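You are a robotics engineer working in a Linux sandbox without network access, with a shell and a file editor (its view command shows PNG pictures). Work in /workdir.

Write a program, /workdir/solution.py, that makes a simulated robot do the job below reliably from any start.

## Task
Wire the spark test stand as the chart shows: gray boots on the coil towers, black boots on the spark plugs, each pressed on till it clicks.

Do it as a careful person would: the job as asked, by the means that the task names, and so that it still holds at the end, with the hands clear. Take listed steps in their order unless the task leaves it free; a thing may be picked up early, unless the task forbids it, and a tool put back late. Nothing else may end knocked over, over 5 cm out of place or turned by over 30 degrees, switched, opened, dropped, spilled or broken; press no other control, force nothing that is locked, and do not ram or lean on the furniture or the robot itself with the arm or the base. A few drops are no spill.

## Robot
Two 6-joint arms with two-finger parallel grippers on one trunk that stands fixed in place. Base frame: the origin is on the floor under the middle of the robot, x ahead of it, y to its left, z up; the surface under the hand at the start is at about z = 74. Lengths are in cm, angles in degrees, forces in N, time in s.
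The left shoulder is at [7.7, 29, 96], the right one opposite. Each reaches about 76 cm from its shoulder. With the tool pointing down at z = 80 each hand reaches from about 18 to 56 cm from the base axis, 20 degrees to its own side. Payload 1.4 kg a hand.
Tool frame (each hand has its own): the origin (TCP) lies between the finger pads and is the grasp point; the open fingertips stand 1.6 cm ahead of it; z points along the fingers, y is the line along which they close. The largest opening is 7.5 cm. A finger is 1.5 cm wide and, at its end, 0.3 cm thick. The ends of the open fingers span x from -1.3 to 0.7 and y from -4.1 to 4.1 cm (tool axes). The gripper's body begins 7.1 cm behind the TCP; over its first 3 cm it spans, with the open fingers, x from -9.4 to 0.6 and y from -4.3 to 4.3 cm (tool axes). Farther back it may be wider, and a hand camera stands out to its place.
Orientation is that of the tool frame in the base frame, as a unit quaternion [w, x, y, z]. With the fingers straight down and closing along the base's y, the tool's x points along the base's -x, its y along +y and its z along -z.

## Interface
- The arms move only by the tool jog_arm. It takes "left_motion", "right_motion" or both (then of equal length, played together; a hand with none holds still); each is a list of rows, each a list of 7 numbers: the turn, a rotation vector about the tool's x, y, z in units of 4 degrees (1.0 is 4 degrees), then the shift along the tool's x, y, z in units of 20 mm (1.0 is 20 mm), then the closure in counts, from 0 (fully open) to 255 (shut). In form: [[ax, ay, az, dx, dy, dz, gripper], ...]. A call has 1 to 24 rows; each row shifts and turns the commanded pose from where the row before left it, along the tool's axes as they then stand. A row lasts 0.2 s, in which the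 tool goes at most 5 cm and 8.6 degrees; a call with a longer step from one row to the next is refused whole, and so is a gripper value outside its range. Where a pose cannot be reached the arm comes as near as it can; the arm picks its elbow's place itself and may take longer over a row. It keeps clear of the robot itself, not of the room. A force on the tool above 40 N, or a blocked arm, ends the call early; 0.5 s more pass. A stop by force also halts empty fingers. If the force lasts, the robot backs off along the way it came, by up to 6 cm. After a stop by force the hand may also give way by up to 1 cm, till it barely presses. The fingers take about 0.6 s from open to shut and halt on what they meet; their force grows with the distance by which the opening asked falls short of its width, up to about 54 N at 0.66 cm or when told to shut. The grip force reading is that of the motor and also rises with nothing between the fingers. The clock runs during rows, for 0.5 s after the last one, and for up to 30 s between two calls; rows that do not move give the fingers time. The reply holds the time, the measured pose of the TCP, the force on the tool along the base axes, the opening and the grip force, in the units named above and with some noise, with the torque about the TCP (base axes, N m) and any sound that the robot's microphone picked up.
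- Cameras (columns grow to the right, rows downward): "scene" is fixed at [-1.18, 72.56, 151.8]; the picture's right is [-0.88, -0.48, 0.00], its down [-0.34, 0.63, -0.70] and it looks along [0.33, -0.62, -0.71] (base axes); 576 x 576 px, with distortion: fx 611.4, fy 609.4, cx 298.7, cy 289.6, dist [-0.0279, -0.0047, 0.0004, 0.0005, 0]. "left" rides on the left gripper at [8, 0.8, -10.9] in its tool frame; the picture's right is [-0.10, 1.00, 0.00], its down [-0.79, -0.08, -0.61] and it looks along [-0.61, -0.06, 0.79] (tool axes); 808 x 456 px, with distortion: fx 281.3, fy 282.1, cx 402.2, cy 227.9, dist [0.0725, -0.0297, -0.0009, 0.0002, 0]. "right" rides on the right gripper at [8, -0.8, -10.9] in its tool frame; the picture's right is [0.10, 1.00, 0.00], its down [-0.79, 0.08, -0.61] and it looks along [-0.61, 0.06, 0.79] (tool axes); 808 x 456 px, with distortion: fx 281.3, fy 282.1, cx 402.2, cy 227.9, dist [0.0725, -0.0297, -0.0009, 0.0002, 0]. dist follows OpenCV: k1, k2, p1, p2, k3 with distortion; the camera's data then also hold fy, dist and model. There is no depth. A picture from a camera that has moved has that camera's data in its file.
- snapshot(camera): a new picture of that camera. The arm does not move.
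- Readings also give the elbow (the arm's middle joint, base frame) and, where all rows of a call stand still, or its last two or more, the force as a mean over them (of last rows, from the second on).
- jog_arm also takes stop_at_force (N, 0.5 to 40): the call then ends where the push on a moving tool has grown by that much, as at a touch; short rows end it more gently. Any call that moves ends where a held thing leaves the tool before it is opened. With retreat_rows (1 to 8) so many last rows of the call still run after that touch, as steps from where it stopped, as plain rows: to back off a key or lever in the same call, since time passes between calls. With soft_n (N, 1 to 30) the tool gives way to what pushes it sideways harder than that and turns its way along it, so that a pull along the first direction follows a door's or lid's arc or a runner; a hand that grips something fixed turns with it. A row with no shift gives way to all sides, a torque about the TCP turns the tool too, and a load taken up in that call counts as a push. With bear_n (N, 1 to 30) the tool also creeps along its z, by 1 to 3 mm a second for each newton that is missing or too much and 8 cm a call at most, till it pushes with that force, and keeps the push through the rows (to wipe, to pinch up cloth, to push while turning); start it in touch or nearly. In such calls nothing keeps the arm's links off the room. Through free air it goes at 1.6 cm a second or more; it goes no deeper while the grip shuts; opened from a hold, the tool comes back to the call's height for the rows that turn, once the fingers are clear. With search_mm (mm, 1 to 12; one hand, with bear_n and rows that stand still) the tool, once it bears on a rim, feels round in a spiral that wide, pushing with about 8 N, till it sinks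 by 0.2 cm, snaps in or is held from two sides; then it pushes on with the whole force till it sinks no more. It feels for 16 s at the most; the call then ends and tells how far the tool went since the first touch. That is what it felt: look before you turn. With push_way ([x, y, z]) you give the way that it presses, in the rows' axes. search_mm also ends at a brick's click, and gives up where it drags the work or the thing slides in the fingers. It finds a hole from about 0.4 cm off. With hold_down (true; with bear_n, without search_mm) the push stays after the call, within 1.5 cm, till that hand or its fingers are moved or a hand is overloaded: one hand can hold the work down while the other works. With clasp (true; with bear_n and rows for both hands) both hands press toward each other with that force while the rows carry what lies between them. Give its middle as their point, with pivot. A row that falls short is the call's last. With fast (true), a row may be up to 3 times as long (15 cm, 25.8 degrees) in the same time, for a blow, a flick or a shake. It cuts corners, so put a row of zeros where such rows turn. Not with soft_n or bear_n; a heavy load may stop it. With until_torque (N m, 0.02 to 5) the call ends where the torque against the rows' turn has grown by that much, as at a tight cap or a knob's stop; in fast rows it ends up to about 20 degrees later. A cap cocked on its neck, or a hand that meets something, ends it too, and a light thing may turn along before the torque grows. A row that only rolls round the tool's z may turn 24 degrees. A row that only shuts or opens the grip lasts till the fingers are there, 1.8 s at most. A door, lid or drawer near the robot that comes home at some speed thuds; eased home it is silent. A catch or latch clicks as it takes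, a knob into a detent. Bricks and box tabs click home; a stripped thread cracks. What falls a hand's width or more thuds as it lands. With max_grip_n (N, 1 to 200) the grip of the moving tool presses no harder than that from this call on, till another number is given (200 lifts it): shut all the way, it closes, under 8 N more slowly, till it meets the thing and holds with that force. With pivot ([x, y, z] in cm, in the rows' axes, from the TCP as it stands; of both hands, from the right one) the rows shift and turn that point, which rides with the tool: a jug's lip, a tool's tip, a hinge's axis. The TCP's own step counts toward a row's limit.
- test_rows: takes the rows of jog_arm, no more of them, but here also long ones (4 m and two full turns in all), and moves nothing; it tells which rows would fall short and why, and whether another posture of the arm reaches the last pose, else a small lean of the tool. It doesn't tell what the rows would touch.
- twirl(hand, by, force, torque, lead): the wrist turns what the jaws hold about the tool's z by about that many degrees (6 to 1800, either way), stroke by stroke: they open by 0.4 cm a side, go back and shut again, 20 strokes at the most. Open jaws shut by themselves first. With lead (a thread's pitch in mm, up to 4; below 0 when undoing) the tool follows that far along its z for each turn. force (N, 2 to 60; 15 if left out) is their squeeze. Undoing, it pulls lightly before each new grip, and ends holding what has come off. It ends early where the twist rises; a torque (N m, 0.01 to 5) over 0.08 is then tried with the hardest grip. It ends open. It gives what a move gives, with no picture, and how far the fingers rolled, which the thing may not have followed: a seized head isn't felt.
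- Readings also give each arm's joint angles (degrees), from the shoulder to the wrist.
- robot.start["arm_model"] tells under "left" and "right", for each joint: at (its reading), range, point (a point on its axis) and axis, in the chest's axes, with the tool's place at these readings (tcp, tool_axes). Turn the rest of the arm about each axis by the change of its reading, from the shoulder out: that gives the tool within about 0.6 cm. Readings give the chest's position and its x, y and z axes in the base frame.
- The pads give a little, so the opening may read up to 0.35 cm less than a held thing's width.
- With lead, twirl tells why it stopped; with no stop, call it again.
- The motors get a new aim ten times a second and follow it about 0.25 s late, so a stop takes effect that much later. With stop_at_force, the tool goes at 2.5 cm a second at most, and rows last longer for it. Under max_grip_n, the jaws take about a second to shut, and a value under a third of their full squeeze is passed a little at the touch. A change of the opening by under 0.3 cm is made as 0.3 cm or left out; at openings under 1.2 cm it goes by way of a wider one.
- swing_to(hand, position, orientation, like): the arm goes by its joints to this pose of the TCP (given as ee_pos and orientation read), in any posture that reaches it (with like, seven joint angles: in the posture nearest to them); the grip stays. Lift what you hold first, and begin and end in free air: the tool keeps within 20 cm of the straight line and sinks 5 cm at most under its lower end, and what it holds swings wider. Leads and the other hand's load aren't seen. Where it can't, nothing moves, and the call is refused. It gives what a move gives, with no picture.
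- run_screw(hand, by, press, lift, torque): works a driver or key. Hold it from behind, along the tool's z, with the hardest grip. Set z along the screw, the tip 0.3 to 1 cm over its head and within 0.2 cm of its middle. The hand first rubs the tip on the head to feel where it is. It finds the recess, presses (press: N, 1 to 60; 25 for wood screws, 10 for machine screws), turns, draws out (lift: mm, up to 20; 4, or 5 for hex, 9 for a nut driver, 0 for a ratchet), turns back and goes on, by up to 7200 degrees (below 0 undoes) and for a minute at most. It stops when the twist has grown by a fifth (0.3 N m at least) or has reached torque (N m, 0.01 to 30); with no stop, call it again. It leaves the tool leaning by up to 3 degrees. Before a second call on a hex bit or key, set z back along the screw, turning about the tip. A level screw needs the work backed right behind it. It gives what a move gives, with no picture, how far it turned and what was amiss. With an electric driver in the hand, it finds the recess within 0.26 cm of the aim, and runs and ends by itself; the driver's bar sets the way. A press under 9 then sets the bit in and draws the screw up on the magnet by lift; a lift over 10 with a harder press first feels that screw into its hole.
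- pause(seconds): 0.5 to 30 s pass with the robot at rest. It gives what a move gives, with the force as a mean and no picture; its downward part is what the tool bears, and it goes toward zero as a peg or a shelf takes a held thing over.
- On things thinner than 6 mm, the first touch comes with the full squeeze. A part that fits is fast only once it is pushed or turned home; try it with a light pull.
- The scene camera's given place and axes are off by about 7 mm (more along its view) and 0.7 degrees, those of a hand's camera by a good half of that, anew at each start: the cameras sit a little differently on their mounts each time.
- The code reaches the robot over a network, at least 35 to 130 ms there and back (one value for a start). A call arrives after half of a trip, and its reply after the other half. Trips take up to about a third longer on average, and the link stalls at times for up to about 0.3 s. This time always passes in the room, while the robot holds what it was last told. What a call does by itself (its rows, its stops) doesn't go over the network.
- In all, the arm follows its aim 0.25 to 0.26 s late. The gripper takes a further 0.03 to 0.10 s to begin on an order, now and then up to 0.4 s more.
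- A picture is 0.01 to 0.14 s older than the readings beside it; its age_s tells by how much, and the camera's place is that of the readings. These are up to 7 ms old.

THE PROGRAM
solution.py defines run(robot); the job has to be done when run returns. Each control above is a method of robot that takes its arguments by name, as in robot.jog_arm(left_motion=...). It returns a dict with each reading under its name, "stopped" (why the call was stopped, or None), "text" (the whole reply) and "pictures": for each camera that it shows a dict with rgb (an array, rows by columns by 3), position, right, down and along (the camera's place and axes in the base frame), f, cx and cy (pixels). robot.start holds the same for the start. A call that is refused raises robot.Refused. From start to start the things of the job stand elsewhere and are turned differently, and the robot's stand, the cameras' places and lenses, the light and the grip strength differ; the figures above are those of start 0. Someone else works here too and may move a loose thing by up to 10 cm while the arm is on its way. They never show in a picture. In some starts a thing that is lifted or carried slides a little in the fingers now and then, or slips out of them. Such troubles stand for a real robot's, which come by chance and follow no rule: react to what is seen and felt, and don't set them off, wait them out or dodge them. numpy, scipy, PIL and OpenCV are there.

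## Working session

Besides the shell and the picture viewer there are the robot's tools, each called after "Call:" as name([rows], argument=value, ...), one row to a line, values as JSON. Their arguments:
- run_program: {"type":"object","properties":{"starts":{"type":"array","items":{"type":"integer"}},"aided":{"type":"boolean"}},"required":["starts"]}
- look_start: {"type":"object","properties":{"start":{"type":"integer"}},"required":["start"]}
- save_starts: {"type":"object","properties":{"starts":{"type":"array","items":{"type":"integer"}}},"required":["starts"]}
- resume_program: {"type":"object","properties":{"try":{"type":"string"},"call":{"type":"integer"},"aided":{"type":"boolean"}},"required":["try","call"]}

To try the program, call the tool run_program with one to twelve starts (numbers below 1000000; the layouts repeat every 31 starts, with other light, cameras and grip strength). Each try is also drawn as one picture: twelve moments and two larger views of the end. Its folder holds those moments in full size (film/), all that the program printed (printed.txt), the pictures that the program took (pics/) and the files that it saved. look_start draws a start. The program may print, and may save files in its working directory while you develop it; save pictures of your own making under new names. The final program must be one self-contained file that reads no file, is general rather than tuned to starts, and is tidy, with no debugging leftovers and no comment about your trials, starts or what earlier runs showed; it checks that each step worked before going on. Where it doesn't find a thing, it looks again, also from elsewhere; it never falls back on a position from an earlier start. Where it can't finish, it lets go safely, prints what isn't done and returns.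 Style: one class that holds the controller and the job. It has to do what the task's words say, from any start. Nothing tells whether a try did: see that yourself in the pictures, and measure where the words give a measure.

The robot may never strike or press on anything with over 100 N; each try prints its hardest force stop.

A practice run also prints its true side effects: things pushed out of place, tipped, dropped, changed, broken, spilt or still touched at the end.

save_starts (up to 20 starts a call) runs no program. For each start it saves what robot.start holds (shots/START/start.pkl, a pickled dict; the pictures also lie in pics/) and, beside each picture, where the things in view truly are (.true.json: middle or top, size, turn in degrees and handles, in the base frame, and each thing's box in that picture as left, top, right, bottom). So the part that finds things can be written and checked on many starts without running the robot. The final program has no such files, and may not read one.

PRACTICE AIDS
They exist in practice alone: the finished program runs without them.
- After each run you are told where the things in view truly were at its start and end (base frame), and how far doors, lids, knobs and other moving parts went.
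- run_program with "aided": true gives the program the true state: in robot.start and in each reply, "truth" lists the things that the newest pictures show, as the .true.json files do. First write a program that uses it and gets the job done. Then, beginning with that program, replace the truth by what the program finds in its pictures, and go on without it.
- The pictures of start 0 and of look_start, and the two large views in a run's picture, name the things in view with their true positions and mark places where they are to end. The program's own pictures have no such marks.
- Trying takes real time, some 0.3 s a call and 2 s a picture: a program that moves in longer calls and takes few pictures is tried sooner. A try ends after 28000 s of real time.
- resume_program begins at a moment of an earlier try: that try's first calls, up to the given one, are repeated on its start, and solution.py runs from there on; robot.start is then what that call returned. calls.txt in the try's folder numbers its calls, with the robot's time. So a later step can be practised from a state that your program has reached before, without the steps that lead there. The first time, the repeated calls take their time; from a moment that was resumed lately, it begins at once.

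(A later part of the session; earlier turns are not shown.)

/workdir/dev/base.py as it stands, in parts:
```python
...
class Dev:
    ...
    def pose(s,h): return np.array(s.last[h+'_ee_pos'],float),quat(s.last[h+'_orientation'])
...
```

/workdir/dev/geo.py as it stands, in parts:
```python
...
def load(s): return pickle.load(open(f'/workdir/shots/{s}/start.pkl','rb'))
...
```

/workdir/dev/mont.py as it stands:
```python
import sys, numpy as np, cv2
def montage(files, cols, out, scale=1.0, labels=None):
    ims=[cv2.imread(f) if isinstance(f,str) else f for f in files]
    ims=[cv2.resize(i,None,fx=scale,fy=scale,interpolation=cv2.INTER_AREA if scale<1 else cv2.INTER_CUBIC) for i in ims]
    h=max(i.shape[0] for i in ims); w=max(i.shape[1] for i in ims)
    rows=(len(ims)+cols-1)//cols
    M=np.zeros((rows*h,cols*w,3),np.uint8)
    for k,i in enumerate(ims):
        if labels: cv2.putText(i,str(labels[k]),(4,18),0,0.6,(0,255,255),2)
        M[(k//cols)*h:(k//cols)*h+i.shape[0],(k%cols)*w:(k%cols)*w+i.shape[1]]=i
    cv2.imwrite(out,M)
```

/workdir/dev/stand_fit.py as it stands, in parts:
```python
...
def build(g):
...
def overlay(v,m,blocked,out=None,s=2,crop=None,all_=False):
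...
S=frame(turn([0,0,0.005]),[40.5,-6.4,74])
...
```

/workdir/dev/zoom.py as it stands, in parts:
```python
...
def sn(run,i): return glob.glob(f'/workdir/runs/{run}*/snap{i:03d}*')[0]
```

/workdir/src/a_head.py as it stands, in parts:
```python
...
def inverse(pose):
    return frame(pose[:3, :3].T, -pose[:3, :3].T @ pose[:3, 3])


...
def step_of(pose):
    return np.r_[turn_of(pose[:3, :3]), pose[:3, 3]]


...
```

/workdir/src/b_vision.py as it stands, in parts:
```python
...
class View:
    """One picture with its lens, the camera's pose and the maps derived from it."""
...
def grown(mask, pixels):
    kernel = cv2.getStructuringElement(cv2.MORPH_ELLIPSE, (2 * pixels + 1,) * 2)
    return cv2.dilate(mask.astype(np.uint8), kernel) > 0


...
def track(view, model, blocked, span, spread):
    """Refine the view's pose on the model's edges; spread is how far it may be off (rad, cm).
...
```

```bash
cd /workdir; ls; ls dev src runs; cat src/a_head.py; cat src/b_vision.py
```

```text
dev
pics
runs
shots
solution.py
src
start0
dev:
ba0.py
base.py
e1.py
e2.py
e3.py
fing0.py
fing1.py
fing2.py
geo.py
m_scene0.png
m_scene18.png
m_scene27.png
m_scene9.png
mont.py
mounts.pkl
stand_fit.py
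view.py
z.png
z2.png
zoom.py

runs:
002_start1
004_start1
005_start1
006_start1

src:
a_head.py
b_vision.py
import itertools

import cv2
import numpy as np
from scipy import ndimage
from scipy.spatial.transform import Rotation

cv2.setNumThreads(1)
X, Y, Z = np.eye(3)


# ---------------------------------------------------------------- geometry

def unit(v):
    v = np.asarray(v, float)
    return v / np.maximum(np.linalg.norm(v, axis=-1, keepdims=True), 1e-12)


def turn(vector):
    """Rotation matrix of a rotation vector in radians."""
    return cv2.Rodrigues(np.asarray(vector, float))[0]


def turn_of(matrix):
    return Rotation.from_matrix(matrix).as_rotvec()


def frame(rotation=np.eye(3), origin=(0, 0, 0)):
    pose = np.eye(4)
    pose[:3, :3], pose[:3, 3] = rotation, origin
    return pose


def inverse(pose):
    return frame(pose[:3, :3].T, -pose[:3, :3].T @ pose[:3, 3])


def apply(pose, points):
    return np.asarray(points, float) @ pose[:3, :3].T + pose[:3, 3]


def nudge(step):
    """Small motion: rotation vector, then shift."""
    return frame(turn(step[:3]), step[3:6])


def step_of(pose):
    return np.r_[turn_of(pose[:3, :3]), pose[:3, 3]]


def across(axis):
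    """Two unit vectors square to an axis; the first one is level."""
    first = unit(np.cross(Z if abs(axis[2]) < 0.99 else X, axis))
    return first, np.cross(axis, first)


# ------------------------------------------------------------------ vision

class View:
    """One picture with its lens, the camera's pose and the maps derived from it."""

    def __init__(self, picture):
        self.rgb = np.asarray(picture["rgb"])
        self.focal = np.array([picture["f"], picture.get("fy", picture["f"])], float)
        self.centre = np.array([picture["cx"], picture["cy"]], float)
        self.dist = np.asarray(picture.get("dist", np.zeros(5)), float)
        left, _, right = np.linalg.svd(np.array([picture[k] for k in ("right", "down", "along")], float).T)
        self.read = frame(left @ right, picture["position"])
        self.pose = self.read.copy()
        self.colour = cv2.GaussianBlur(self.rgb.astype(np.float32), (0, 0), 0.6)
        self.light = self.colour.mean(axis=2)
        red, green, blue = np.moveaxis(self.colour, 2, 0)
        self.redness = (red - 2 * green + blue) / (red + 25)
        self.red = (self.redness > 0.3) & (red - green > 22) & (red > 1.5 * blue)
        self.hidden = np.zeros(self.light.shape, bool)

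    def pixels(self, local):
        """Pixels of points given in the camera's own frame; far outside if they are behind it."""
        depth = local[..., 2:]
        flat = local[..., :2] / np.maximum(depth, 1e-3)
        x, y = flat[..., 0], flat[..., 1]
        rr = np.minimum(x * x + y * y, 2.9)
        k1, k2, p1, p2, k3 = self.dist
        gain = 1 + rr * (k1 + rr * (k2 + rr * k3))
        bent = np.stack([x * gain + 2 * p1 * x * y + p2 * (rr + 2 * x * x),
                         y * gain + 2 * p2 * x * y + p1 * (rr + 2 * y * y)], axis=-1)
        return np.where(depth > 0.3, np.clip(bent, -9, 9) * self.focal + self.centre, -9999.0)

    def project(self, points):
        return self.pixels((np.asarray(points, float) - self.pose[:3, 3]) @ self.pose[:3, :3])

    def rays(self, pixels):
        """Unit rays through pixels, in the frame that the pose refers to."""
        pixels = np.asarray(pixels, float)
        local = np.concatenate([(pixels - self.centre) / self.focal, np.ones(pixels.shape[:-1] + (1,))], axis=-1)
        for _ in range(8):
            local[..., :2] += (pixels - self.pixels(local)) / self.focal
        return unit(local) @ self.pose[:3, :3].T

    def at_height(self, pixels, height):
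        rays, eye = self.rays(pixels), self.pose[:3, 3]
        return eye + rays * ((height - eye[2]) / np.minimum(rays[..., 2:], -1e-3))

    def sample(self, image, pixels):
        spots = np.asarray(pixels, np.float32).reshape(-1, 2)
        padded = np.zeros((-(-max(len(spots), 1) // 1024) * 1024, 2), np.float32)
        padded[:len(spots)] = spots
        values = cv2.remap(image, padded.reshape(-1, 1024, 2), None, cv2.INTER_LINEAR,
                           borderMode=cv2.BORDER_REPLICATE)
        return values.reshape((-1,) + image.shape[2:])[:len(spots)].reshape(pixels.shape[:-1] + image.shape[2:])

    def flagged(self, mask, pixels):
        """Whether pixels lie on a mask or outside the picture."""
        column, row = np.moveaxis(np.rint(pixels).astype(int), -1, 0)
        rows, columns = mask.shape
        outside = (column < 2) | (row < 2) | (column >= columns - 2) | (row >= rows - 2)
        return outside | mask[np.clip(row, 0, rows - 1), np.clip(column, 0, columns - 1)]


def grown(mask, pixels):
    kernel = cv2.getStructuringElement(cv2.MORPH_ELLIPSE, (2 * pixels + 1,) * 2)
    return cv2.dilate(mask.astype(np.uint8), kernel) > 0


class Model:
    """Boxes and turned shapes, each with a shade from 0 (black) to 1 (white)."""

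    def __init__(self):
        self.boxes, self.cones = [], []

    def box(self, x, y, z, shade, edges=True):
        self.boxes.append((np.array([x[0], y[0], z[0]]), np.array([x[1], y[1], z[1]]), shade, edges))

    def turned(self, origin, axis, profile, shade, edges=True):
        for (s0, r0), (s1, r1) in zip(profile, profile[1:]):
            if s1 > s0:
                self.cones.append((np.asarray(origin) + s0 * axis, axis, s1 - s0, r0, r1, shade, edges))

    def cast(self, eye, rays):
        """Distance to, and shade of, what each ray meets first; the table's where it meets nothing."""
        rays = rays.astype(np.float32)
        reach, shades = [np.full((len(rays), 1), 1e3, np.float32)], [TABLE_SHADE]
        if self.boxes:
            low, high, shade, _ = map(np.array, zip(*self.boxes))
            slope = 1 / np.where(np.abs(rays) < 1e-9, 1e-9, rays)
            near, far = np.full((2, len(rays), len(low)), [[[0.0]], [[1e3]]], np.float32)
            for k in range(3):
                ends = [np.outer(slope[:, k], (side[:, k] - eye[k]).astype(np.float32)) for side in (low, high)]
                near, far = np.maximum(near, np.minimum(*ends)), np.minimum(far, np.maximum(*ends))
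            reach.append(np.where(near < far, near, 2e3))
            shades += list(shade)
        if self.cones:
            base, axis, length, r0, r1, shade, _ = map(np.array, zip(*self.cones))
            middle = base + axis * length[:, None] / 2 - eye
            bound = np.maximum(r0, r1) ** 2 + length ** 2 / 4
            ray, k = np.nonzero((middle ** 2).sum(1) - (rays @ middle.T) ** 2 < bound)
            offset, way = eye - base[k], rays[ray].astype(float)
            s, ds = (offset * axis[k]).sum(1), (way * axis[k]).sum(1) + 1e-12
            taper = ((r1 - r0) / length)[k]
            radius = r0[k] + taper * s
            a = 1 - ds ** 2 * (1 + taper ** 2)
            b = (offset * way).sum(1) - s * ds - radius * taper * ds
            c = (offset ** 2).sum(1) - s ** 2 - radius ** 2
            enter, leave = np.sort([-s / ds, (length[k] - s) / ds], axis=0)
            wall = (-b - np.sqrt(np.maximum(b * b - a * c, 0))) / a
            hit = np.where((b * b > a * c) & (wall > enter) & (wall < leave), wall, 2e3)
            hit = np.where(a * enter ** 2 + 2 * b * enter + c < 0, enter, hit)
            table = np.full((len(rays), len(base)), 2e3, np.float32)
            table[ray, k] = np.where(hit > 0, hit, 2e3)
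            reach.append(table)
            shades += list(shade)
        reach = np.hstack(reach)
        first = reach.argmin(axis=1)
        return reach[np.arange(len(rays)), first], np.array(shades)[first]

    def edges(self, eye, counts=None):
        """Points and tangents along all edges and outlines as seen from the eye, hidden or not."""
        points, tangents = [], []
        for low, high, _, drawn in self.boxes:
            for k in range(3) if drawn else ():
                count = int(round(high[k] - low[k]) * 1.5)
                i, j = (k + 1) % 3, (k + 2) % 3
                for u, v in itertools.product((low[i], high[i]), (low[j], high[j])):
                    line = np.zeros((count, 3))
                    line[:, k], line[:, i], line[:, j] = np.linspace(low[k] + 0.4, high[k] - 0.4, count), u, v
                    points.append(line)
                    tangents.append(np.tile(np.eye(3)[k], (count, 1)))
        drawn = [cone[:5] for cone in self.cones if cone[6]]
        if drawn:
            outline = turned_edges(eye, *map(np.array, zip(*drawn)))
            points.append(outline[0].reshape(-1, 3))
            tangents.append(outline[1].reshape(-1, 3))
        return np.vstack(points), np.vstack(tangents)


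def turned_edges(eye, base, axis, length, r0, r1, along=3, around=10):
    """For each cone: points and tangents on its two outlines, then on its two rims."""
    offset = eye - base
    s = (offset * axis).sum(1)
    flat = offset - s[:, None] * axis
    toward = unit(flat)
    aside = np.cross(axis, toward)
    cosine = np.clip((r0 + (r1 - r0) / length * s) / (np.linalg.norm(flat, axis=1) + 1e-9), -1, 1)[:, None]
    share = ((np.arange(along) + 0.5) / along)[None, :, None]
    angle = ((np.arange(around) + 0.5) * 2 * np.pi / around)[None, :, None]
    tip = base + axis * length[:, None]
    points, tangents = [], []
    for sign in (1, -1):
        radial = cosine * toward + sign * np.sqrt(1 - cosine ** 2) * aside
        start, end = base + r0[:, None] * radial, tip + r1[:, None] * radial
        points.append(start[:, None] + share * (end - start)[:, None])
        tangents.append(np.repeat(unit(end - start)[:, None], along, axis=1))
    for middle, radius in ((base, r0), (tip, r1)):
        radial = np.cos(angle) * toward[:, None] + np.sin(angle) * aside[:, None]
        points.append(middle[:, None] + radius[:, None, None] * radial)
        tangents.append(np.cross(axis[:, None], radial))
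    return np.concatenate(points, axis=1), np.concatenate(tangents, axis=1)


def normals_in(view, points, tangents):
    """Pixels of edge points and the edges' unit normals in the picture."""
    pixels = view.project(points)
    way = unit(view.project(points + 0.02 * tangents) - pixels)
    return pixels, np.stack([-way[:, 1], way[:, 0]], axis=1)


def clear_edges(view, model, blocked):
    """The model's edges that show with contrast: their indices, points, tangents and signs."""
    eye = view.pose[:3, 3]
    points, tangents = model.edges(eye)
    pixels, normals = normals_in(view, points, tangents)
    index = np.flatnonzero(~view.flagged(blocked, pixels))
    distance = np.linalg.norm(points[index] - eye, axis=1)
    index = index[model.cast(eye, unit(points[index] - eye))[0] > distance - 0.25]
    beside = pixels[index, None] + np.array([-2.2, -0.5, 0.5, 2.2])[:, None] * normals[index, None]
    shade = model.cast(eye, view.rays(beside).reshape(-1, 3))[1].reshape(-1, 4)
    inner, outer = shade[:, 2] - shade[:, 1], shade[:, 3] - shade[:, 0]
    keep = (np.abs(inner) > 0.21) & (outer * np.sign(inner) > 0.21)
    index = index[keep]
    return index, points[index], tangents[index], np.sign(inner[keep])


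def edge_profiles(view, pixels, normals, signs, span, blocked):
    """How much like the expected edge the picture is, every half pixel along each normal."""
    offsets = np.arange(-span - 1, span + 1.01, 0.5)
    spots = pixels[:, None] + offsets[:, None] * normals[:, None]
    sideways = np.stack([normals[:, 1], -normals[:, 0]], axis=1)[:, None]
    light = sum(view.sample(view.light, spots + k * sideways) for k in (-1, 0, 1)) / 3
    slope = (light[:, 4:] - light[:, :-4]) * signs[:, None]
    slope = np.where(signs[:, None] == 0, np.abs(light[:, 4:] - light[:, :-4]), slope)
    contrast = slope / (light[:, 4:] + light[:, :-4] + 20)
    return offsets[2:-2], slope, np.where(view.flagged(blocked, spots[:, 2:-2]), 0, contrast)


def edge_peaks(offsets, slope, contrast, least=0.03):
    """Offsets and strengths (0 to 1) of the local maxima in each profile."""
    before, here, after = slope[:, :-2], slope[:, 1:-1], slope[:, 2:]
    peak = (here >= before) & (here > after) & (contrast[:, 1:-1] > least)
    shift = 0.25 * (before - after) / np.minimum(before - 2 * here + after, -1e-6)
    strength = np.where(peak, np.tanh(contrast[:, 1:-1] / (4 * least)), 0)
    best = np.argsort(-strength, axis=1)[:, :8]
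    return (np.take_along_axis(offsets[1:-1] + np.clip(shift, -0.5, 0.5), best, axis=1),
            np.take_along_axis(strength, best, axis=1))


def settle(jacobian, places, strength, widths, prior, pull, step):
    """Parameter step that brings edges onto peaks, by softly matching them at shrinking widths.

    prior is the information matrix and pull the step that it favours. Returns the step, the
    information that the edges give, and each edge's weight.
    """
    for width in widths:
        miss = places - (jacobian @ step)[:, None]
        belief = strength * np.exp(-0.5 * (miss / width) ** 2)
        total = belief.sum(axis=1)
        weight = total / (total + 0.15)
        aim = (belief * places).sum(axis=1) / np.maximum(total, 1e-9)
        scaled = jacobian.T * (weight / (width + 0.4) ** 2)
        step = np.linalg.solve(scaled @ jacobian + prior, scaled @ aim + prior @ pull)
    return step, scaled @ jacobian, weight


def track(view, model, blocked, span, spread):
    """Refine the view's pose on the model's edges; spread is how far it may be off (rad, cm).

    Returns the share of edges found, their number and the pose's information matrix.
    """
    first = view.pose.copy()
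    prior = np.diag(np.repeat(spread, 3) ** -2.0)
    result = 0.0, 0, prior
    for reach in (span, 4):
        _, points, tangents, signs = clear_edges(view, model, blocked)
        if len(points) < 25:
            break
        pixels, normals = normals_in(view, points, tangents)
        local = apply(inverse(view.pose), points)
        jacobian = np.stack([((view.pixels(apply(nudge(-1e-4 * e), local)) - pixels) * normals).sum(1) / 1e-4
                             for e in np.eye(6)], axis=1)
        places, strength = edge_peaks(*edge_profiles(view, pixels, normals, signs, reach, blocked))
        pull = step_of(inverse(view.pose) @ first)
        start = np.zeros(6)
        if reach > 4:
            grid = np.arange(-0.7 * reach, 0.71 * reach, 1.5) / view.focal[0]
            steps = np.array([(a, b, 0, 0, 0, 0) for a in grid for b in grid])
            miss = places[None].astype(np.float32) - (steps @ jacobian.T)[:, :, None].astype(np.float32)
            start = steps[(strength * (np.abs(miss) < 2)).max(axis=2).sum(axis=1).argmax()]
        widths = (3, 3, 2.2, 2.2, 1.6, 1.6, 1.2, 1.2, 0.9, 0.9) if reach > 4 else (1.2, 1.2, 0.9, 0.7, 0.7, 0.6, 0.6)
        step, information, weight = settle(jacobian, places, strength, widths, prior, pull, start)
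        view.pose = view.pose @ nudge(step)
        result = float((weight > 0.5).mean()), int((weight > 0.5).sum()), information
    return result
```

```bash
cd /workdir; cat dev/base.py; cat dev/e3.py; cat dev/stand_fit.py; cat dev/fing1.py; cat dev/zoom.py; cat dev/view.py
```

```text
import numpy as np, cv2, pickle, os, time
from scipy.spatial.transform import Rotation as Rot
DOWN=np.diag([-1.,1,-1])
def rotv(v): return Rot.from_rotvec(v).as_matrix()
def tool(yaw=0,pitch=0,roll=0):
    return rotv([0,0,np.radians(yaw)])@rotv([0,-np.radians(pitch),0])@rotv([np.radians(roll),0,0])@DOWN
def quat(q): return Rot.from_quat([q[1],q[2],q[3],q[0]]).as_matrix()
class Dev:
    def __init__(s,robot):
        s.r=robot; s.last=robot.start; s.n=0
        s.cmd={h:s.pose(h) for h in ('left','right')}
        s.grip={h:0 if s.last[h+'_finger_gap']>7 else 255 for h in ('left','right')}
    def pose(s,h): return np.array(s.last[h+'_ee_pos'],float),quat(s.last[h+'_orientation'])
    def rows(s,h,p,R,step=3.0,turn=7.0,grip=None):
        p0,R0=s.cmd[h]; p=np.array(p,float)
        w=Rot.from_matrix(R0.T@R).as_rotvec()
        n=int(max(1,np.ceil(np.linalg.norm(p-p0)/step),np.ceil(np.degrees(np.linalg.norm(w))/turn)))
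        if grip is not None: s.grip[h]=grip
        out=[]
        for k in range(n):
            Rk=R0@rotv(w*k/n)
            out.append(list(np.degrees(w)/n/4)+list(Rk.T@(p-p0)/n/2)+[s.grip[h]])
        s.cmd[h]=(p,R)
        return [[float(v) for v in r] for r in out]
    def move(s,h,p,R,step=3.0,turn=7.0,grip=None,still=0,**kw):
        rows=s.rows(h,p,R,step,turn,grip)+[[0,0,0,0,0,0,s.grip[h]]]*still
        for k in range(0,len(rows),24):
            t=time.time()
            s.last=s.r.jog_arm(**{h+'_motion':rows[k:k+24]},**kw)
            s.report(h)
            if s.last['stopped'] or 'out of reach' in s.last['text']:
                s.cmd[h]=s.pose(h); break
        return s.last
    def report(s,h):
        p,R=s.pose(h); pc,Rc=s.cmd[h]
        extra=[l for l in s.last['text'].split('\n') if not l.startswith(('t:','left_','right_','chest')) and 'joints allow' not in l]
        print(f"t={s.last['t']} {h} at",p,'err',np.round(p-pc,2),'rot',np.round(np.degrees(Rot.from_matrix(R@Rc.T).as_rotvec()),1),'F',s.last[h+'_force'],'gap',s.last[h+'_finger_gap'],s.last[h+'_gripper_force'],'q',s.last[h+'_joint angles'],s.last['stopped'],extra)
    def shut(s,h,g,n=1,**kw):
        s.grip[h]=g
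        s.last=s.r.jog_arm(**{h+'_motion':[[0,0,0,0,0,0,g]]*n},**kw); s.report(h)
    def snap(s,c,tag=''):
        r=s.r.snapshot(camera=c)
        r['read']={k:v for k,v in s.last.items() if k!='pictures'}
        pickle.dump(r,open(f'snap{s.n:03d}_{c}{tag}.pkl','wb')); s.n+=1
        return r
def run(robot):
    print(robot.start.keys())
    d=Dev(robot)
    R=tool(0,30); d.cmd['left']=(np.array([37.5,7.6,78.7]),R); d.grip['left']=255
    for x in np.arange(38,42.1,0.4):
        d.move('left',[x,7.6,78.7],R,still=2)
        if abs(x-39.2)<.1 or abs(x-40.4)<.1: d.snap('left')
        if 'click' in d.last['text'] or d.last['stopped']: break
    print(d.last['text'])
    d.snap('left'); d.snap('scene'); d.snap('right')
import sys; sys.path.insert(0,'/workdir/dev')
from zoom import *
TABLE_SHADE=0.65
exec(open('/workdir/src/a_head.py').read()+open('/workdir/src/b_vision.py').read())
G=dict(px0=-0.3,px1=12.7,py=19.7,pz=0.6,kx0=2.4,kx1=6.6,ky=15.7,kz=5.7,zt=3.73,rb=0.2,zp=10.2,
 qx0=10.5,qx1=12.1,qy0=14.3,qy1=15.9,rx0=10.5,rx1=13,ry=16.6,rz0=8.8,rz1=11.6,sx0=10.8,sx1=12.8,sy=15.8,
 lx=12.1,lz0=6.5,lz1=8.5,ly=7.0,t0=6.2,t1=6.8,t2=8.4,t3=9.7,r0=0.3,r1=0.5,r2=0.65)
def build(g):
    m=Model()
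    m.box((g['px0'],g['px1']),(-g['py'],g['py']),(0,g['pz']),0.2)
    m.box((g['kx0'],g['kx1']),(-g['ky'],g['ky']),(0.6,g['kz']),0.15)
    m.box((g['rx0'],g['rx1']),(-g['ry'],g['ry']),(g['rz0'],g['rz1']),0.45)
    m.box((g['sx0'],g['sx1']),(-g['sy'],g['sy']),(g['rz1'],g['rz1']+.01),0.9)
    m.box((g['lx'],g['lx']+.3),(-14.3,14.3),(g['lz0'],g['lz1']),0.2)
    m.box((g['lx']-.01,g['lx']),(-g['ly'],g['ly']),(g['lz0']+.02,g['lz1']),0.45)
    for s in (1,-1):
        m.box((g['qx0'],g['qx1']),sorted((s*g['qy0'],s*g['qy1'])),(0.6,8.8),0.15)
        for x in (1.1,11.3): m.turned((x,s*18.25,0),Z,[(0.6,.8),(1.2,.7)],0.4,False)
    for i in range(8):
        y=14-4*i
        m.turned((0,y,g['zt']),X,[(0,.4),(.3,.58),(2.4,.62)],0.15,False)
        m.turned((0,y,g['zt']),X,[(-.01,g['rb']),(0,g['rb'])],0.5)
        m.turned((0,y,g['zp']),X,[(g['t0'],g['r0']),(g['t1'],g['r0'])],0.7,False)
        m.turned((0,y,g['zp']),X,[(g['t1'],g['r1']),(g['t2'],g['r1']),(g['t2'],g['r2']),(g['t3'],g['r2'])],0.9)
        m.turned((0,y,g['zp']),X,[(g['t3'],.8),(10.5,.8)],0.7,False)
    return m
def gripmask(v):
    dark=(v.light<95).astype(np.uint8)
    return None
def overlay(v,m,blocked,out=None,s=2,crop=None,all_=False):
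    im=cv2.resize((255*(v.rgb[...,::-1]/255.)**.7).astype(np.uint8),None,fx=s,fy=s,interpolation=cv2.INTER_CUBIC)
    _,P,T,sg=clear_edges(v,m,blocked)
    if all_:
        eye=v.pose[:3,3]; Q,_=m.edges(eye); Q=Q[m.cast(eye,unit(Q-eye))[0]>np.linalg.norm(Q-eye,axis=1)-.1]
        for u in v.project(Q): cv2.circle(im,tuple(np.rint((u+.5)*s-.5).astype(int)),1,(255,128,0),-1)
    for u in v.project(P): cv2.circle(im,tuple(np.rint((u+.5)*s-.5).astype(int)),1,(0,255,0),-1)
    if crop: im=im[crop[1]*s:crop[3]*s,crop[0]*s:crop[2]*s]
    return im
S=frame(turn([0,0,0.005]),[40.5,-6.4,74])
if __name__=='__main__':
    import time
    m=build(G); ims=[]
    for run,i in [('004',5),('004',14),('004',10),('005',3),('005',6),('005',13)]:
        v=View(pic(sn(run,i))); v.pose=inverse(S)@v.read
        t=time.time(); r=track(v,m,grown(v.red,2),16,(0.05,1.0)); print(r[:2],time.time()-t,np.round(step_of(inverse(v.read)@S@v.pose)*[57.3,57.3,57.3,1,1,1],2))
        ims.append(overlay(v,m,grown(v.red,2),all_=True,crop=(430,0,808,400) if (run,i) in (('005',3),('005',6)) else (60,100,438,420) if i!=14 else (280,100,658,420)))
    montage(ims,3,'/workdir/dev/z.png',0.85)
from fing0 import *
import geo
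F0=dict(xb=0.65,t0=0.3,z1=-1.2,t1=0.68,z2=-5.3,t2=2.44,xf0=-0.85,xf1=-1.9,xf2=-4.0,ti=0.0)
def fedges(f,gap):
    P,T,I=[],[],[]
    for s in (1,-1):
        outer=[(f['xb'],f['t0'],1.6),(f['xb'],f['t1'],f['z1']),(f['xb'],f['t2'],f['z2'])]
        tip=[(f['xb'],0,1.6),(f['xb'],f['t0'],1.6)]
        inner=[(f['xf0'],f['ti'],1.6),(f['xf1'],f['ti'],-0.7),(f['xf2'],f['ti'],-3.3)]
        for line,ns,ins in ((outer,(14,22),(0,-1,0)),(tip,(3,),(0,0,-1)),(inner,(8,10),(0,1,0))):
            L=(np.array(line)+[0,gap/2,0])*[1,s,1]
            for a,b,n in zip(L,L[1:],ns):
                u=np.linspace(.15,.85,n)[:,None] if n>3 else np.array([[.35],[.5],[.65]])
                P.append(a+u*(b-a)); T.append(np.tile(unit(b-a),(n,1))); I.append(np.tile(np.array(ins)*[1,s,1],(n,1)))
    return np.vstack(P),np.vstack(T),np.vstack(I)
def fsetup(v,f,gap):
    P,T,I=fedges(f,gap); px,n=normals_in(v,P,T)
    sg=-np.sign(((v.project(P+.05*I)-px)*n).sum(1))
    return P,px,n,sg
def ffit(v,f,gap,coarse=True):
    M0=v.pose.copy()
    if coarse:
        P,px,n,sg=fsetup(v,f,gap)
        gx=cv2.Sobel(np.log(v.light+15),cv2.CV_32F,1,0); gy=cv2.Sobel(np.log(v.light+15),cv2.CV_32F,0,1)
        g=cv2.GaussianBlur(np.dstack([gx,gy]),(0,0),1.5)
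        D=np.array(list(itertools.product(np.arange(-1.3,1.31,.1),np.arange(-1.3,1.31,.1),np.arange(-2.4,2.41,.2))))
        loc=apply(inverse(v.pose),P[::3]); u=v.pixels(loc[None]-D[:,None])
        sc=np.tanh(((v.sample(g,u)*n[::3]).sum(2)*sg[::3])).mean(1)
        v.pose=v.pose@frame(origin=D[sc.argmax()])
    prior=np.diag(np.repeat((0.008,1.0),3)**-2.)
    for reach in (5,3):
        P,px,n,sg=fsetup(v,f,gap); loc=apply(inverse(v.pose),P)
        J=np.stack([((v.pixels(apply(nudge(-1e-4*e),loc))-px)*n).sum(1)/1e-4 for e in np.eye(6)],1)
        pl,st=edge_peaks(*edge_profiles(v,px,n,sg,reach,v.hidden))
        step,inf,w=settle(J,pl,st,(2,2,1.5,1,1,.7,.7),prior,step_of(inverse(v.pose)@M0),np.zeros(6))
        v.pose=v.pose@nudge(step)
    return (w>.5).mean()
if __name__=='__main__':
    NOM={h:nominal(3,h) for h in ('left','right')}
    out=[];ims=[]
    for s in range(31):
        d=geo.load(s)
        for h in NOM:
            v=View(d['pictures'][h]); v.pose=NOM[h].copy(); q=ffit(v,F0,7.5)
            e=step_of(inverse(NOM[h])@v.pose)*[57.3,57.3,57.3,1,1,1]; out.append(e); print(s,h,round(q,2),np.round(e,2))
            if len(ims)<6 and h=='right':
                im=zoom(v.rgb[...,::-1].copy(),100,150,700,400,1.6,.6,0)
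                for u in v.project(fedges(F0,7.5)[0]): cv2.circle(im,tuple(np.rint((u-[100,150]+.5)*1.6-.5).astype(int)),1,(0,255,0),-1)
                ims.append(im)
    print(np.mean(out,0),np.std(out,0)); montage(ims,2,'z.png')
import sys,glob
sys.path.insert(0,'/workdir/dev')
from view import *
def zoom(im,x0,y0,x1,y1,s,gamma=1.0,grid=20):
    c=im[y0:y1,x0:x1]
    c=(255*(c/255.)**gamma).astype(np.uint8)
    c=cv2.resize(c,None,fx=s,fy=s,interpolation=cv2.INTER_CUBIC)
    if grid:
        for x in range((x0//grid+1)*grid,x1,grid):
            X=int((x-x0+.5)*s); cv2.line(c,(X,0),(X,8),(0,255,255),1); cv2.putText(c,str(x),(X-12,20),0,0.35,(0,255,255),1)
        for y in range((y0//grid+1)*grid,y1,grid):
            Y=int((y-y0+.5)*s); cv2.line(c,(0,Y),(8,Y),(0,255,255),1); cv2.putText(c,str(y),(10,Y+4),0,0.35,(0,255,255),1)
    return c
def sn(run,i): return glob.glob(f'/workdir/runs/{run}*/snap{i:03d}*')[0]
import sys,glob,pickle
sys.path.insert(0,'/workdir/dev')
from mont import *
def pic(f):
    r=pickle.load(open(f,'rb')); return list(r['pictures'].values())[0]
def img(f): return cv2.cvtColor(pic(f)['rgb'],cv2.COLOR_RGB2BGR)
if __name__=='__main__':
    run=glob.glob(f'/workdir/runs/{sys.argv[1]}*')[0]
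    ids=[int(a) for a in sys.argv[2].split(',')]
    fs=[glob.glob(f'{run}/snap{i:03d}*')[0] for i in ids]
    montage([img(f) for f in fs],int(sys.argv[3]) if len(sys.argv)>3 else 2,'/workdir/dev/z.png',float(sys.argv[4]) if len(sys.argv)>4 else 1,ids)
```

```bash
cd /workdir; python3 dev/view.py 005 3,6,13,19,20,22 2 1; cat runs/005_start1/calls.txt | tail -40; cat dev/e2.py; cat runs/006_start1/printed.txt | tail -30
```

```text
1 1.6 s jog_arm
2 5.2 s jog_arm
3 6.7 s jog_arm
4 6.8 s snapshot
5 8.3 s jog_arm
6 8.4 s snapshot
7 9.3 s jog_arm
8 9.4 s snapshot
9 11.0 s jog_arm
10 11.0 s snapshot
11 11.1 s snapshot
12 11.2 s snapshot
13 12.9 s jog_arm
14 13.0 s snapshot
15 13.1 s snapshot
16 13.1 s snapshot
17 15.1 s jog_arm
18 15.2 s snapshot
19 15.2 s snapshot
20 15.3 s snapshot
21 19.3 s jog_arm
22 19.3 s snapshot
23 19.4 s snapshot
24 19.4 s snapshot
25 21.4 s jog_arm
26 21.5 s snapshot
27 21.5 s snapshot
28 21.6 s snapshot
29 23.6 s jog_arm
30 23.6 s snapshot
31 23.7 s snapshot
32 23.8 s snapshot
33 25.1 s jog_arm
34 25.2 s snapshot
35 25.3 s snapshot
def run(robot):
    d=Dev(robot)
    d.move('right',[30,-18,88],tool(20,20))
    R=tool(-92,30); B=np.array([34.6,13.3,75.0])
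    d.move('left',B+[0,0,12],R,grip=130)
    d.move('left',B+[0,0,4],R,still=2); d.snap('left')
    d.move('left',B+[0,0,1.0],R,step=1,still=2); d.snap('left')
    d.shut('left',255); d.snap('left')
    for z in (6,14,24):
        d.move('left',B+[0,0,z],R,still=3); d.snap('left'); d.snap('right'); d.snap('scene')
    R=tool(0,30)
    d.move('left',[30,7.6,97],R,still=3); d.snap('left'); d.snap('right'); d.snap('scene')
    d.move('left',[30,7.6,87],R,still=3); d.snap('left'); d.snap('right'); d.snap('scene')
    d.move('left',[35,7.6,78.7],R,still=3); d.snap('left'); d.snap('right'); d.snap('scene')
    d.move('left',[37.5,7.6,78.7],R,still=3); d.snap('left'); d.snap('right')
t=29.9 left at [39.23  7.64 78.79] err [0.03 0.04 0.09] rot [-0.3 -0.1  0.3] F [-2.1, 0.7, 0.6] gap 1.91 53.4 q [37.9, 28.6, 0.0, 117.6, 9.0, 107.9, 34.3] None []
t=31.1 left at [39.46  7.66 78.74] err [-0.14  0.06  0.04] rot [-0.2  0.1  0.2] F [-2.3, 0.6, 1.1] gap 1.91 53.0 q [37.6, 29.2, 0.0, 116.9, 9.3, 107.7, 34.0] None []
t=32.2 left at [39.54  7.67 78.6 ] err [-0.46  0.07 -0.1 ] rot [ 0.   1.2 -0.1] F [-4.2, 2.3, 1.2] gap 1.91 53.0 q [37.3, 29.9, 0.0, 115.7, 10.9, 107.1, 33.6] None []
t=33.4 left at [39.57  7.7  78.5 ] err [-0.83  0.1  -0.2 ] rot [ 0.3  1.9 -0.2] F [-6.1, 1.0, 1.9] gap 1.91 53.3 q [37.0, 30.3, 0.0, 115.0, 11.6, 106.6, 33.4] None []
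t=34.6 left at [39.61  7.74 78.46] err [-1.19  0.14 -0.24] rot [ 0.1  2.9 -0.4] F [-7.6, 2.6, 2.9] gap 1.91 52.9 q [36.6, 30.7, 0.0, 114.2, 12.7, 105.6, 33.0] None []
t=35.8 left at [39.64  7.79 78.41] err [-1.56  0.19 -0.29] rot [ 0.3  3.9 -0.6] F [-9.2, 0.4, 3.6] gap 1.91 53.2 q [36.3, 31.3, 0.0, 113.1, 14.1, 105.1, 32.7] None []
t=36.9 left at [39.68  7.83 78.33] err [-1.92  0.23 -0.37] rot [ 0.3  4.8 -1. ] F [-9.2, 1.0, 4.4] gap 1.91 53.1 q [36.0, 31.7, 0.0, 112.2, 15.1, 104.3, 32.3] None []
t=38.1 left at [39.7   7.87 78.22] err [-2.3   0.27 -0.48] rot [ 0.5  5.8 -1. ] F [-11.9, -0.2, 5.4] gap 1.91 52.9 q [35.7, 32.4, 0.0, 111.2, 16.4, 103.8, 32.0] None []
t: 38.1
left_ee_pos: [39.7, 7.87, 78.22]
left_orientation: [0.21, 0.01, 0.978, 0.002]
left_force: [-11.9, -0.2, 5.4]
left_mean force: [-12.79, 1.7, 6.79]
left_moment: [0.08, -0.09, 0.04]
left_finger_gap: 1.91
left_gripper_force: 52.9
left_joint angles: [35.7, 32.4, 0.0, 111.2, 16.4, 103.8, 32.0]
left_elbow: [19.13, 20.59, 118.29]
right_ee_pos: [29.96, -17.84, 87.97]
right_orientation: [0.171, -0.17, 0.97, 0.034]
right_force: [-0.2, 0.1, -0.7]
right_mean force: [-0.25, -0.14, 0.18]
right_moment: [0.01, 0.02, 0.0]
right_finger_gap: 7.5
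right_gripper_force: 0.0
right_joint angles: [27.0, -5.0, 0.0, 132.7, 32.3, 92.0, 6.8]
right_elbow: [5.72, -30.1, 122.29]
left joints allow a turn about the tool's z of: [150.0, -80.0]
chest position: [-0.02, 0.0, 95.99]
chest axes: [[1.0, 0.0, 0.0002], [0.0, 1.0, 0.0], [-0.0002, 0.0, 1.0]]
```

View /workdir/dev/z.png

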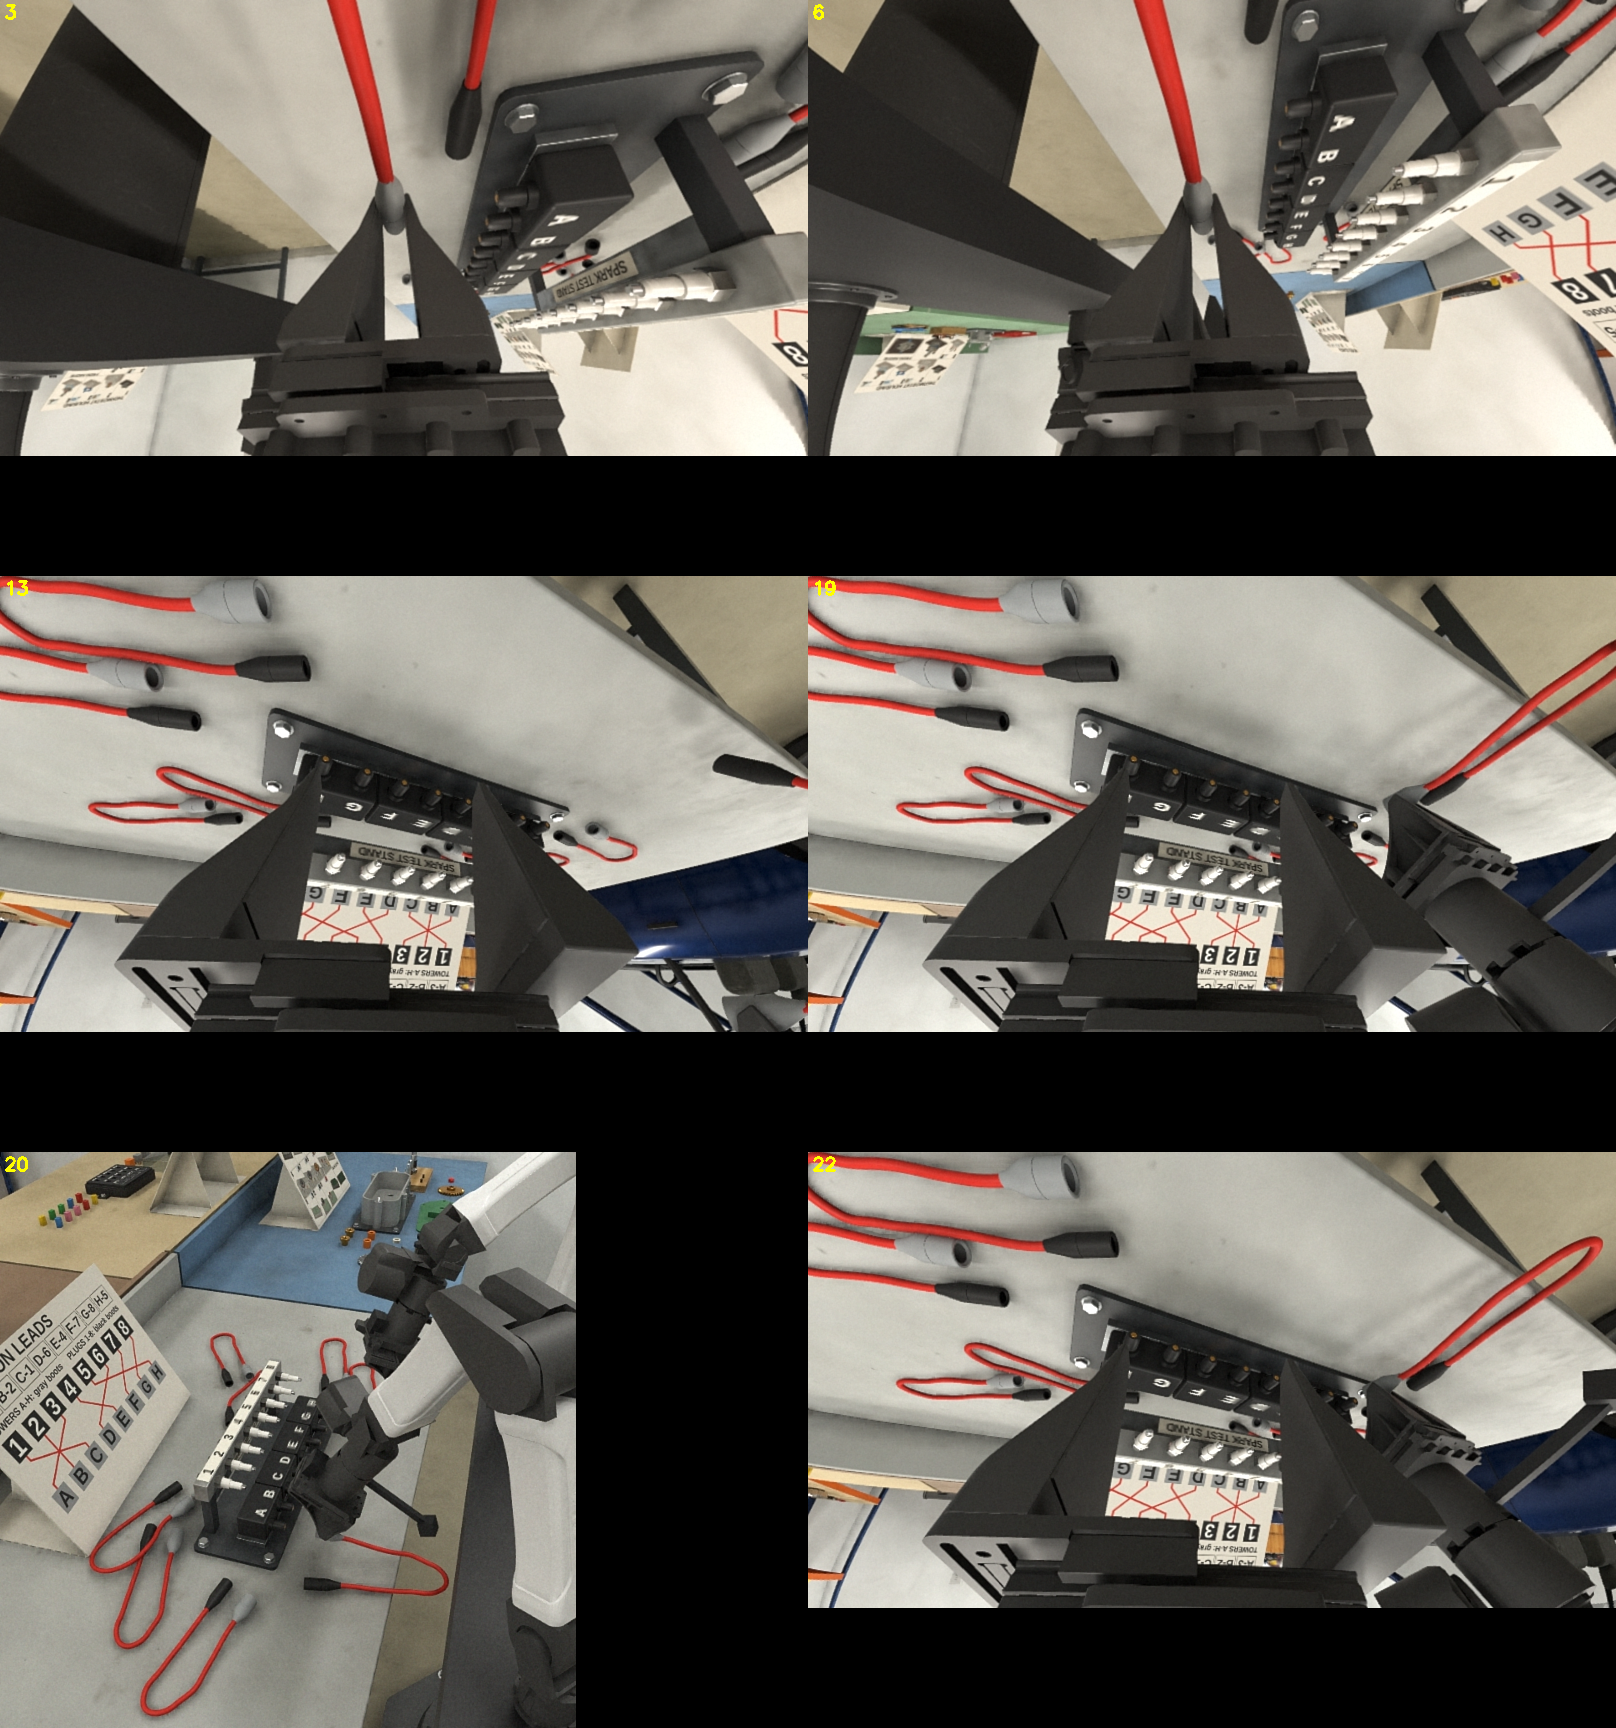

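```bash
cd /workdir; cat > dev/t1.py <<'E'
from stand_fit import *
m=build(G); ims=[]
for run,i in [('005',18),('005',21),('006',0),('006',1)]:
    f=sn(run,i); v=View(pic(f)); rd=pickle.load(open(f,'rb'))['read']; v.pose=inverse(S)@v.read
    blocked=grown(v.red,2); blocked[330:]=True; blocked[190:,280:500]=True
    r=track(v,m,blocked,16,(0.05,1.0)); print(f,r[:2],np.round(step_of(inverse(v.read)@S@v.pose)*[57.3,57.3,57.3,1,1,1],2),np.round(v.pose[:3,3],2),rd['left_ee_pos'])
    ims.append(overlay(v,m,blocked,all_=True,s=4,crop=(280,130,500,320)))
montage(ims,2,'/workdir/dev/z.png',1)
E
cd dev; python3 t1.py
```

```text
/workdir/runs/005_start1/snap018_left.pkl (0.7953488372093023, 171) [-1.79  0.11 -0.35 -0.25 -0.81 -0.26] [-18.63  14.74   9.51] [34.81, 7.73, 78.67]
/workdir/runs/005_start1/snap021_left.pkl (0.8034934497816594, 184) [-1.37  0.29 -0.35 -0.15 -0.64 -0.5 ] [-16.15  14.82   9.85] [37.41, 7.68, 78.81]
/workdir/runs/006_start1/snap000_left.pkl (0.7110091743119266, 155) [-0.98  0.45 -0.23 -0.13 -0.48 -0.7 ] [-14.5   14.77  10.05] [39.23, 7.64, 78.79]
/workdir/runs/006_start1/snap001_left.pkl (0.5275229357798165, 115) [ 3.34  0.3  -0.56 -0.17  0.96 -1.23] [-13.9   14.78  11.75] [39.57, 7.7, 78.5]
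```

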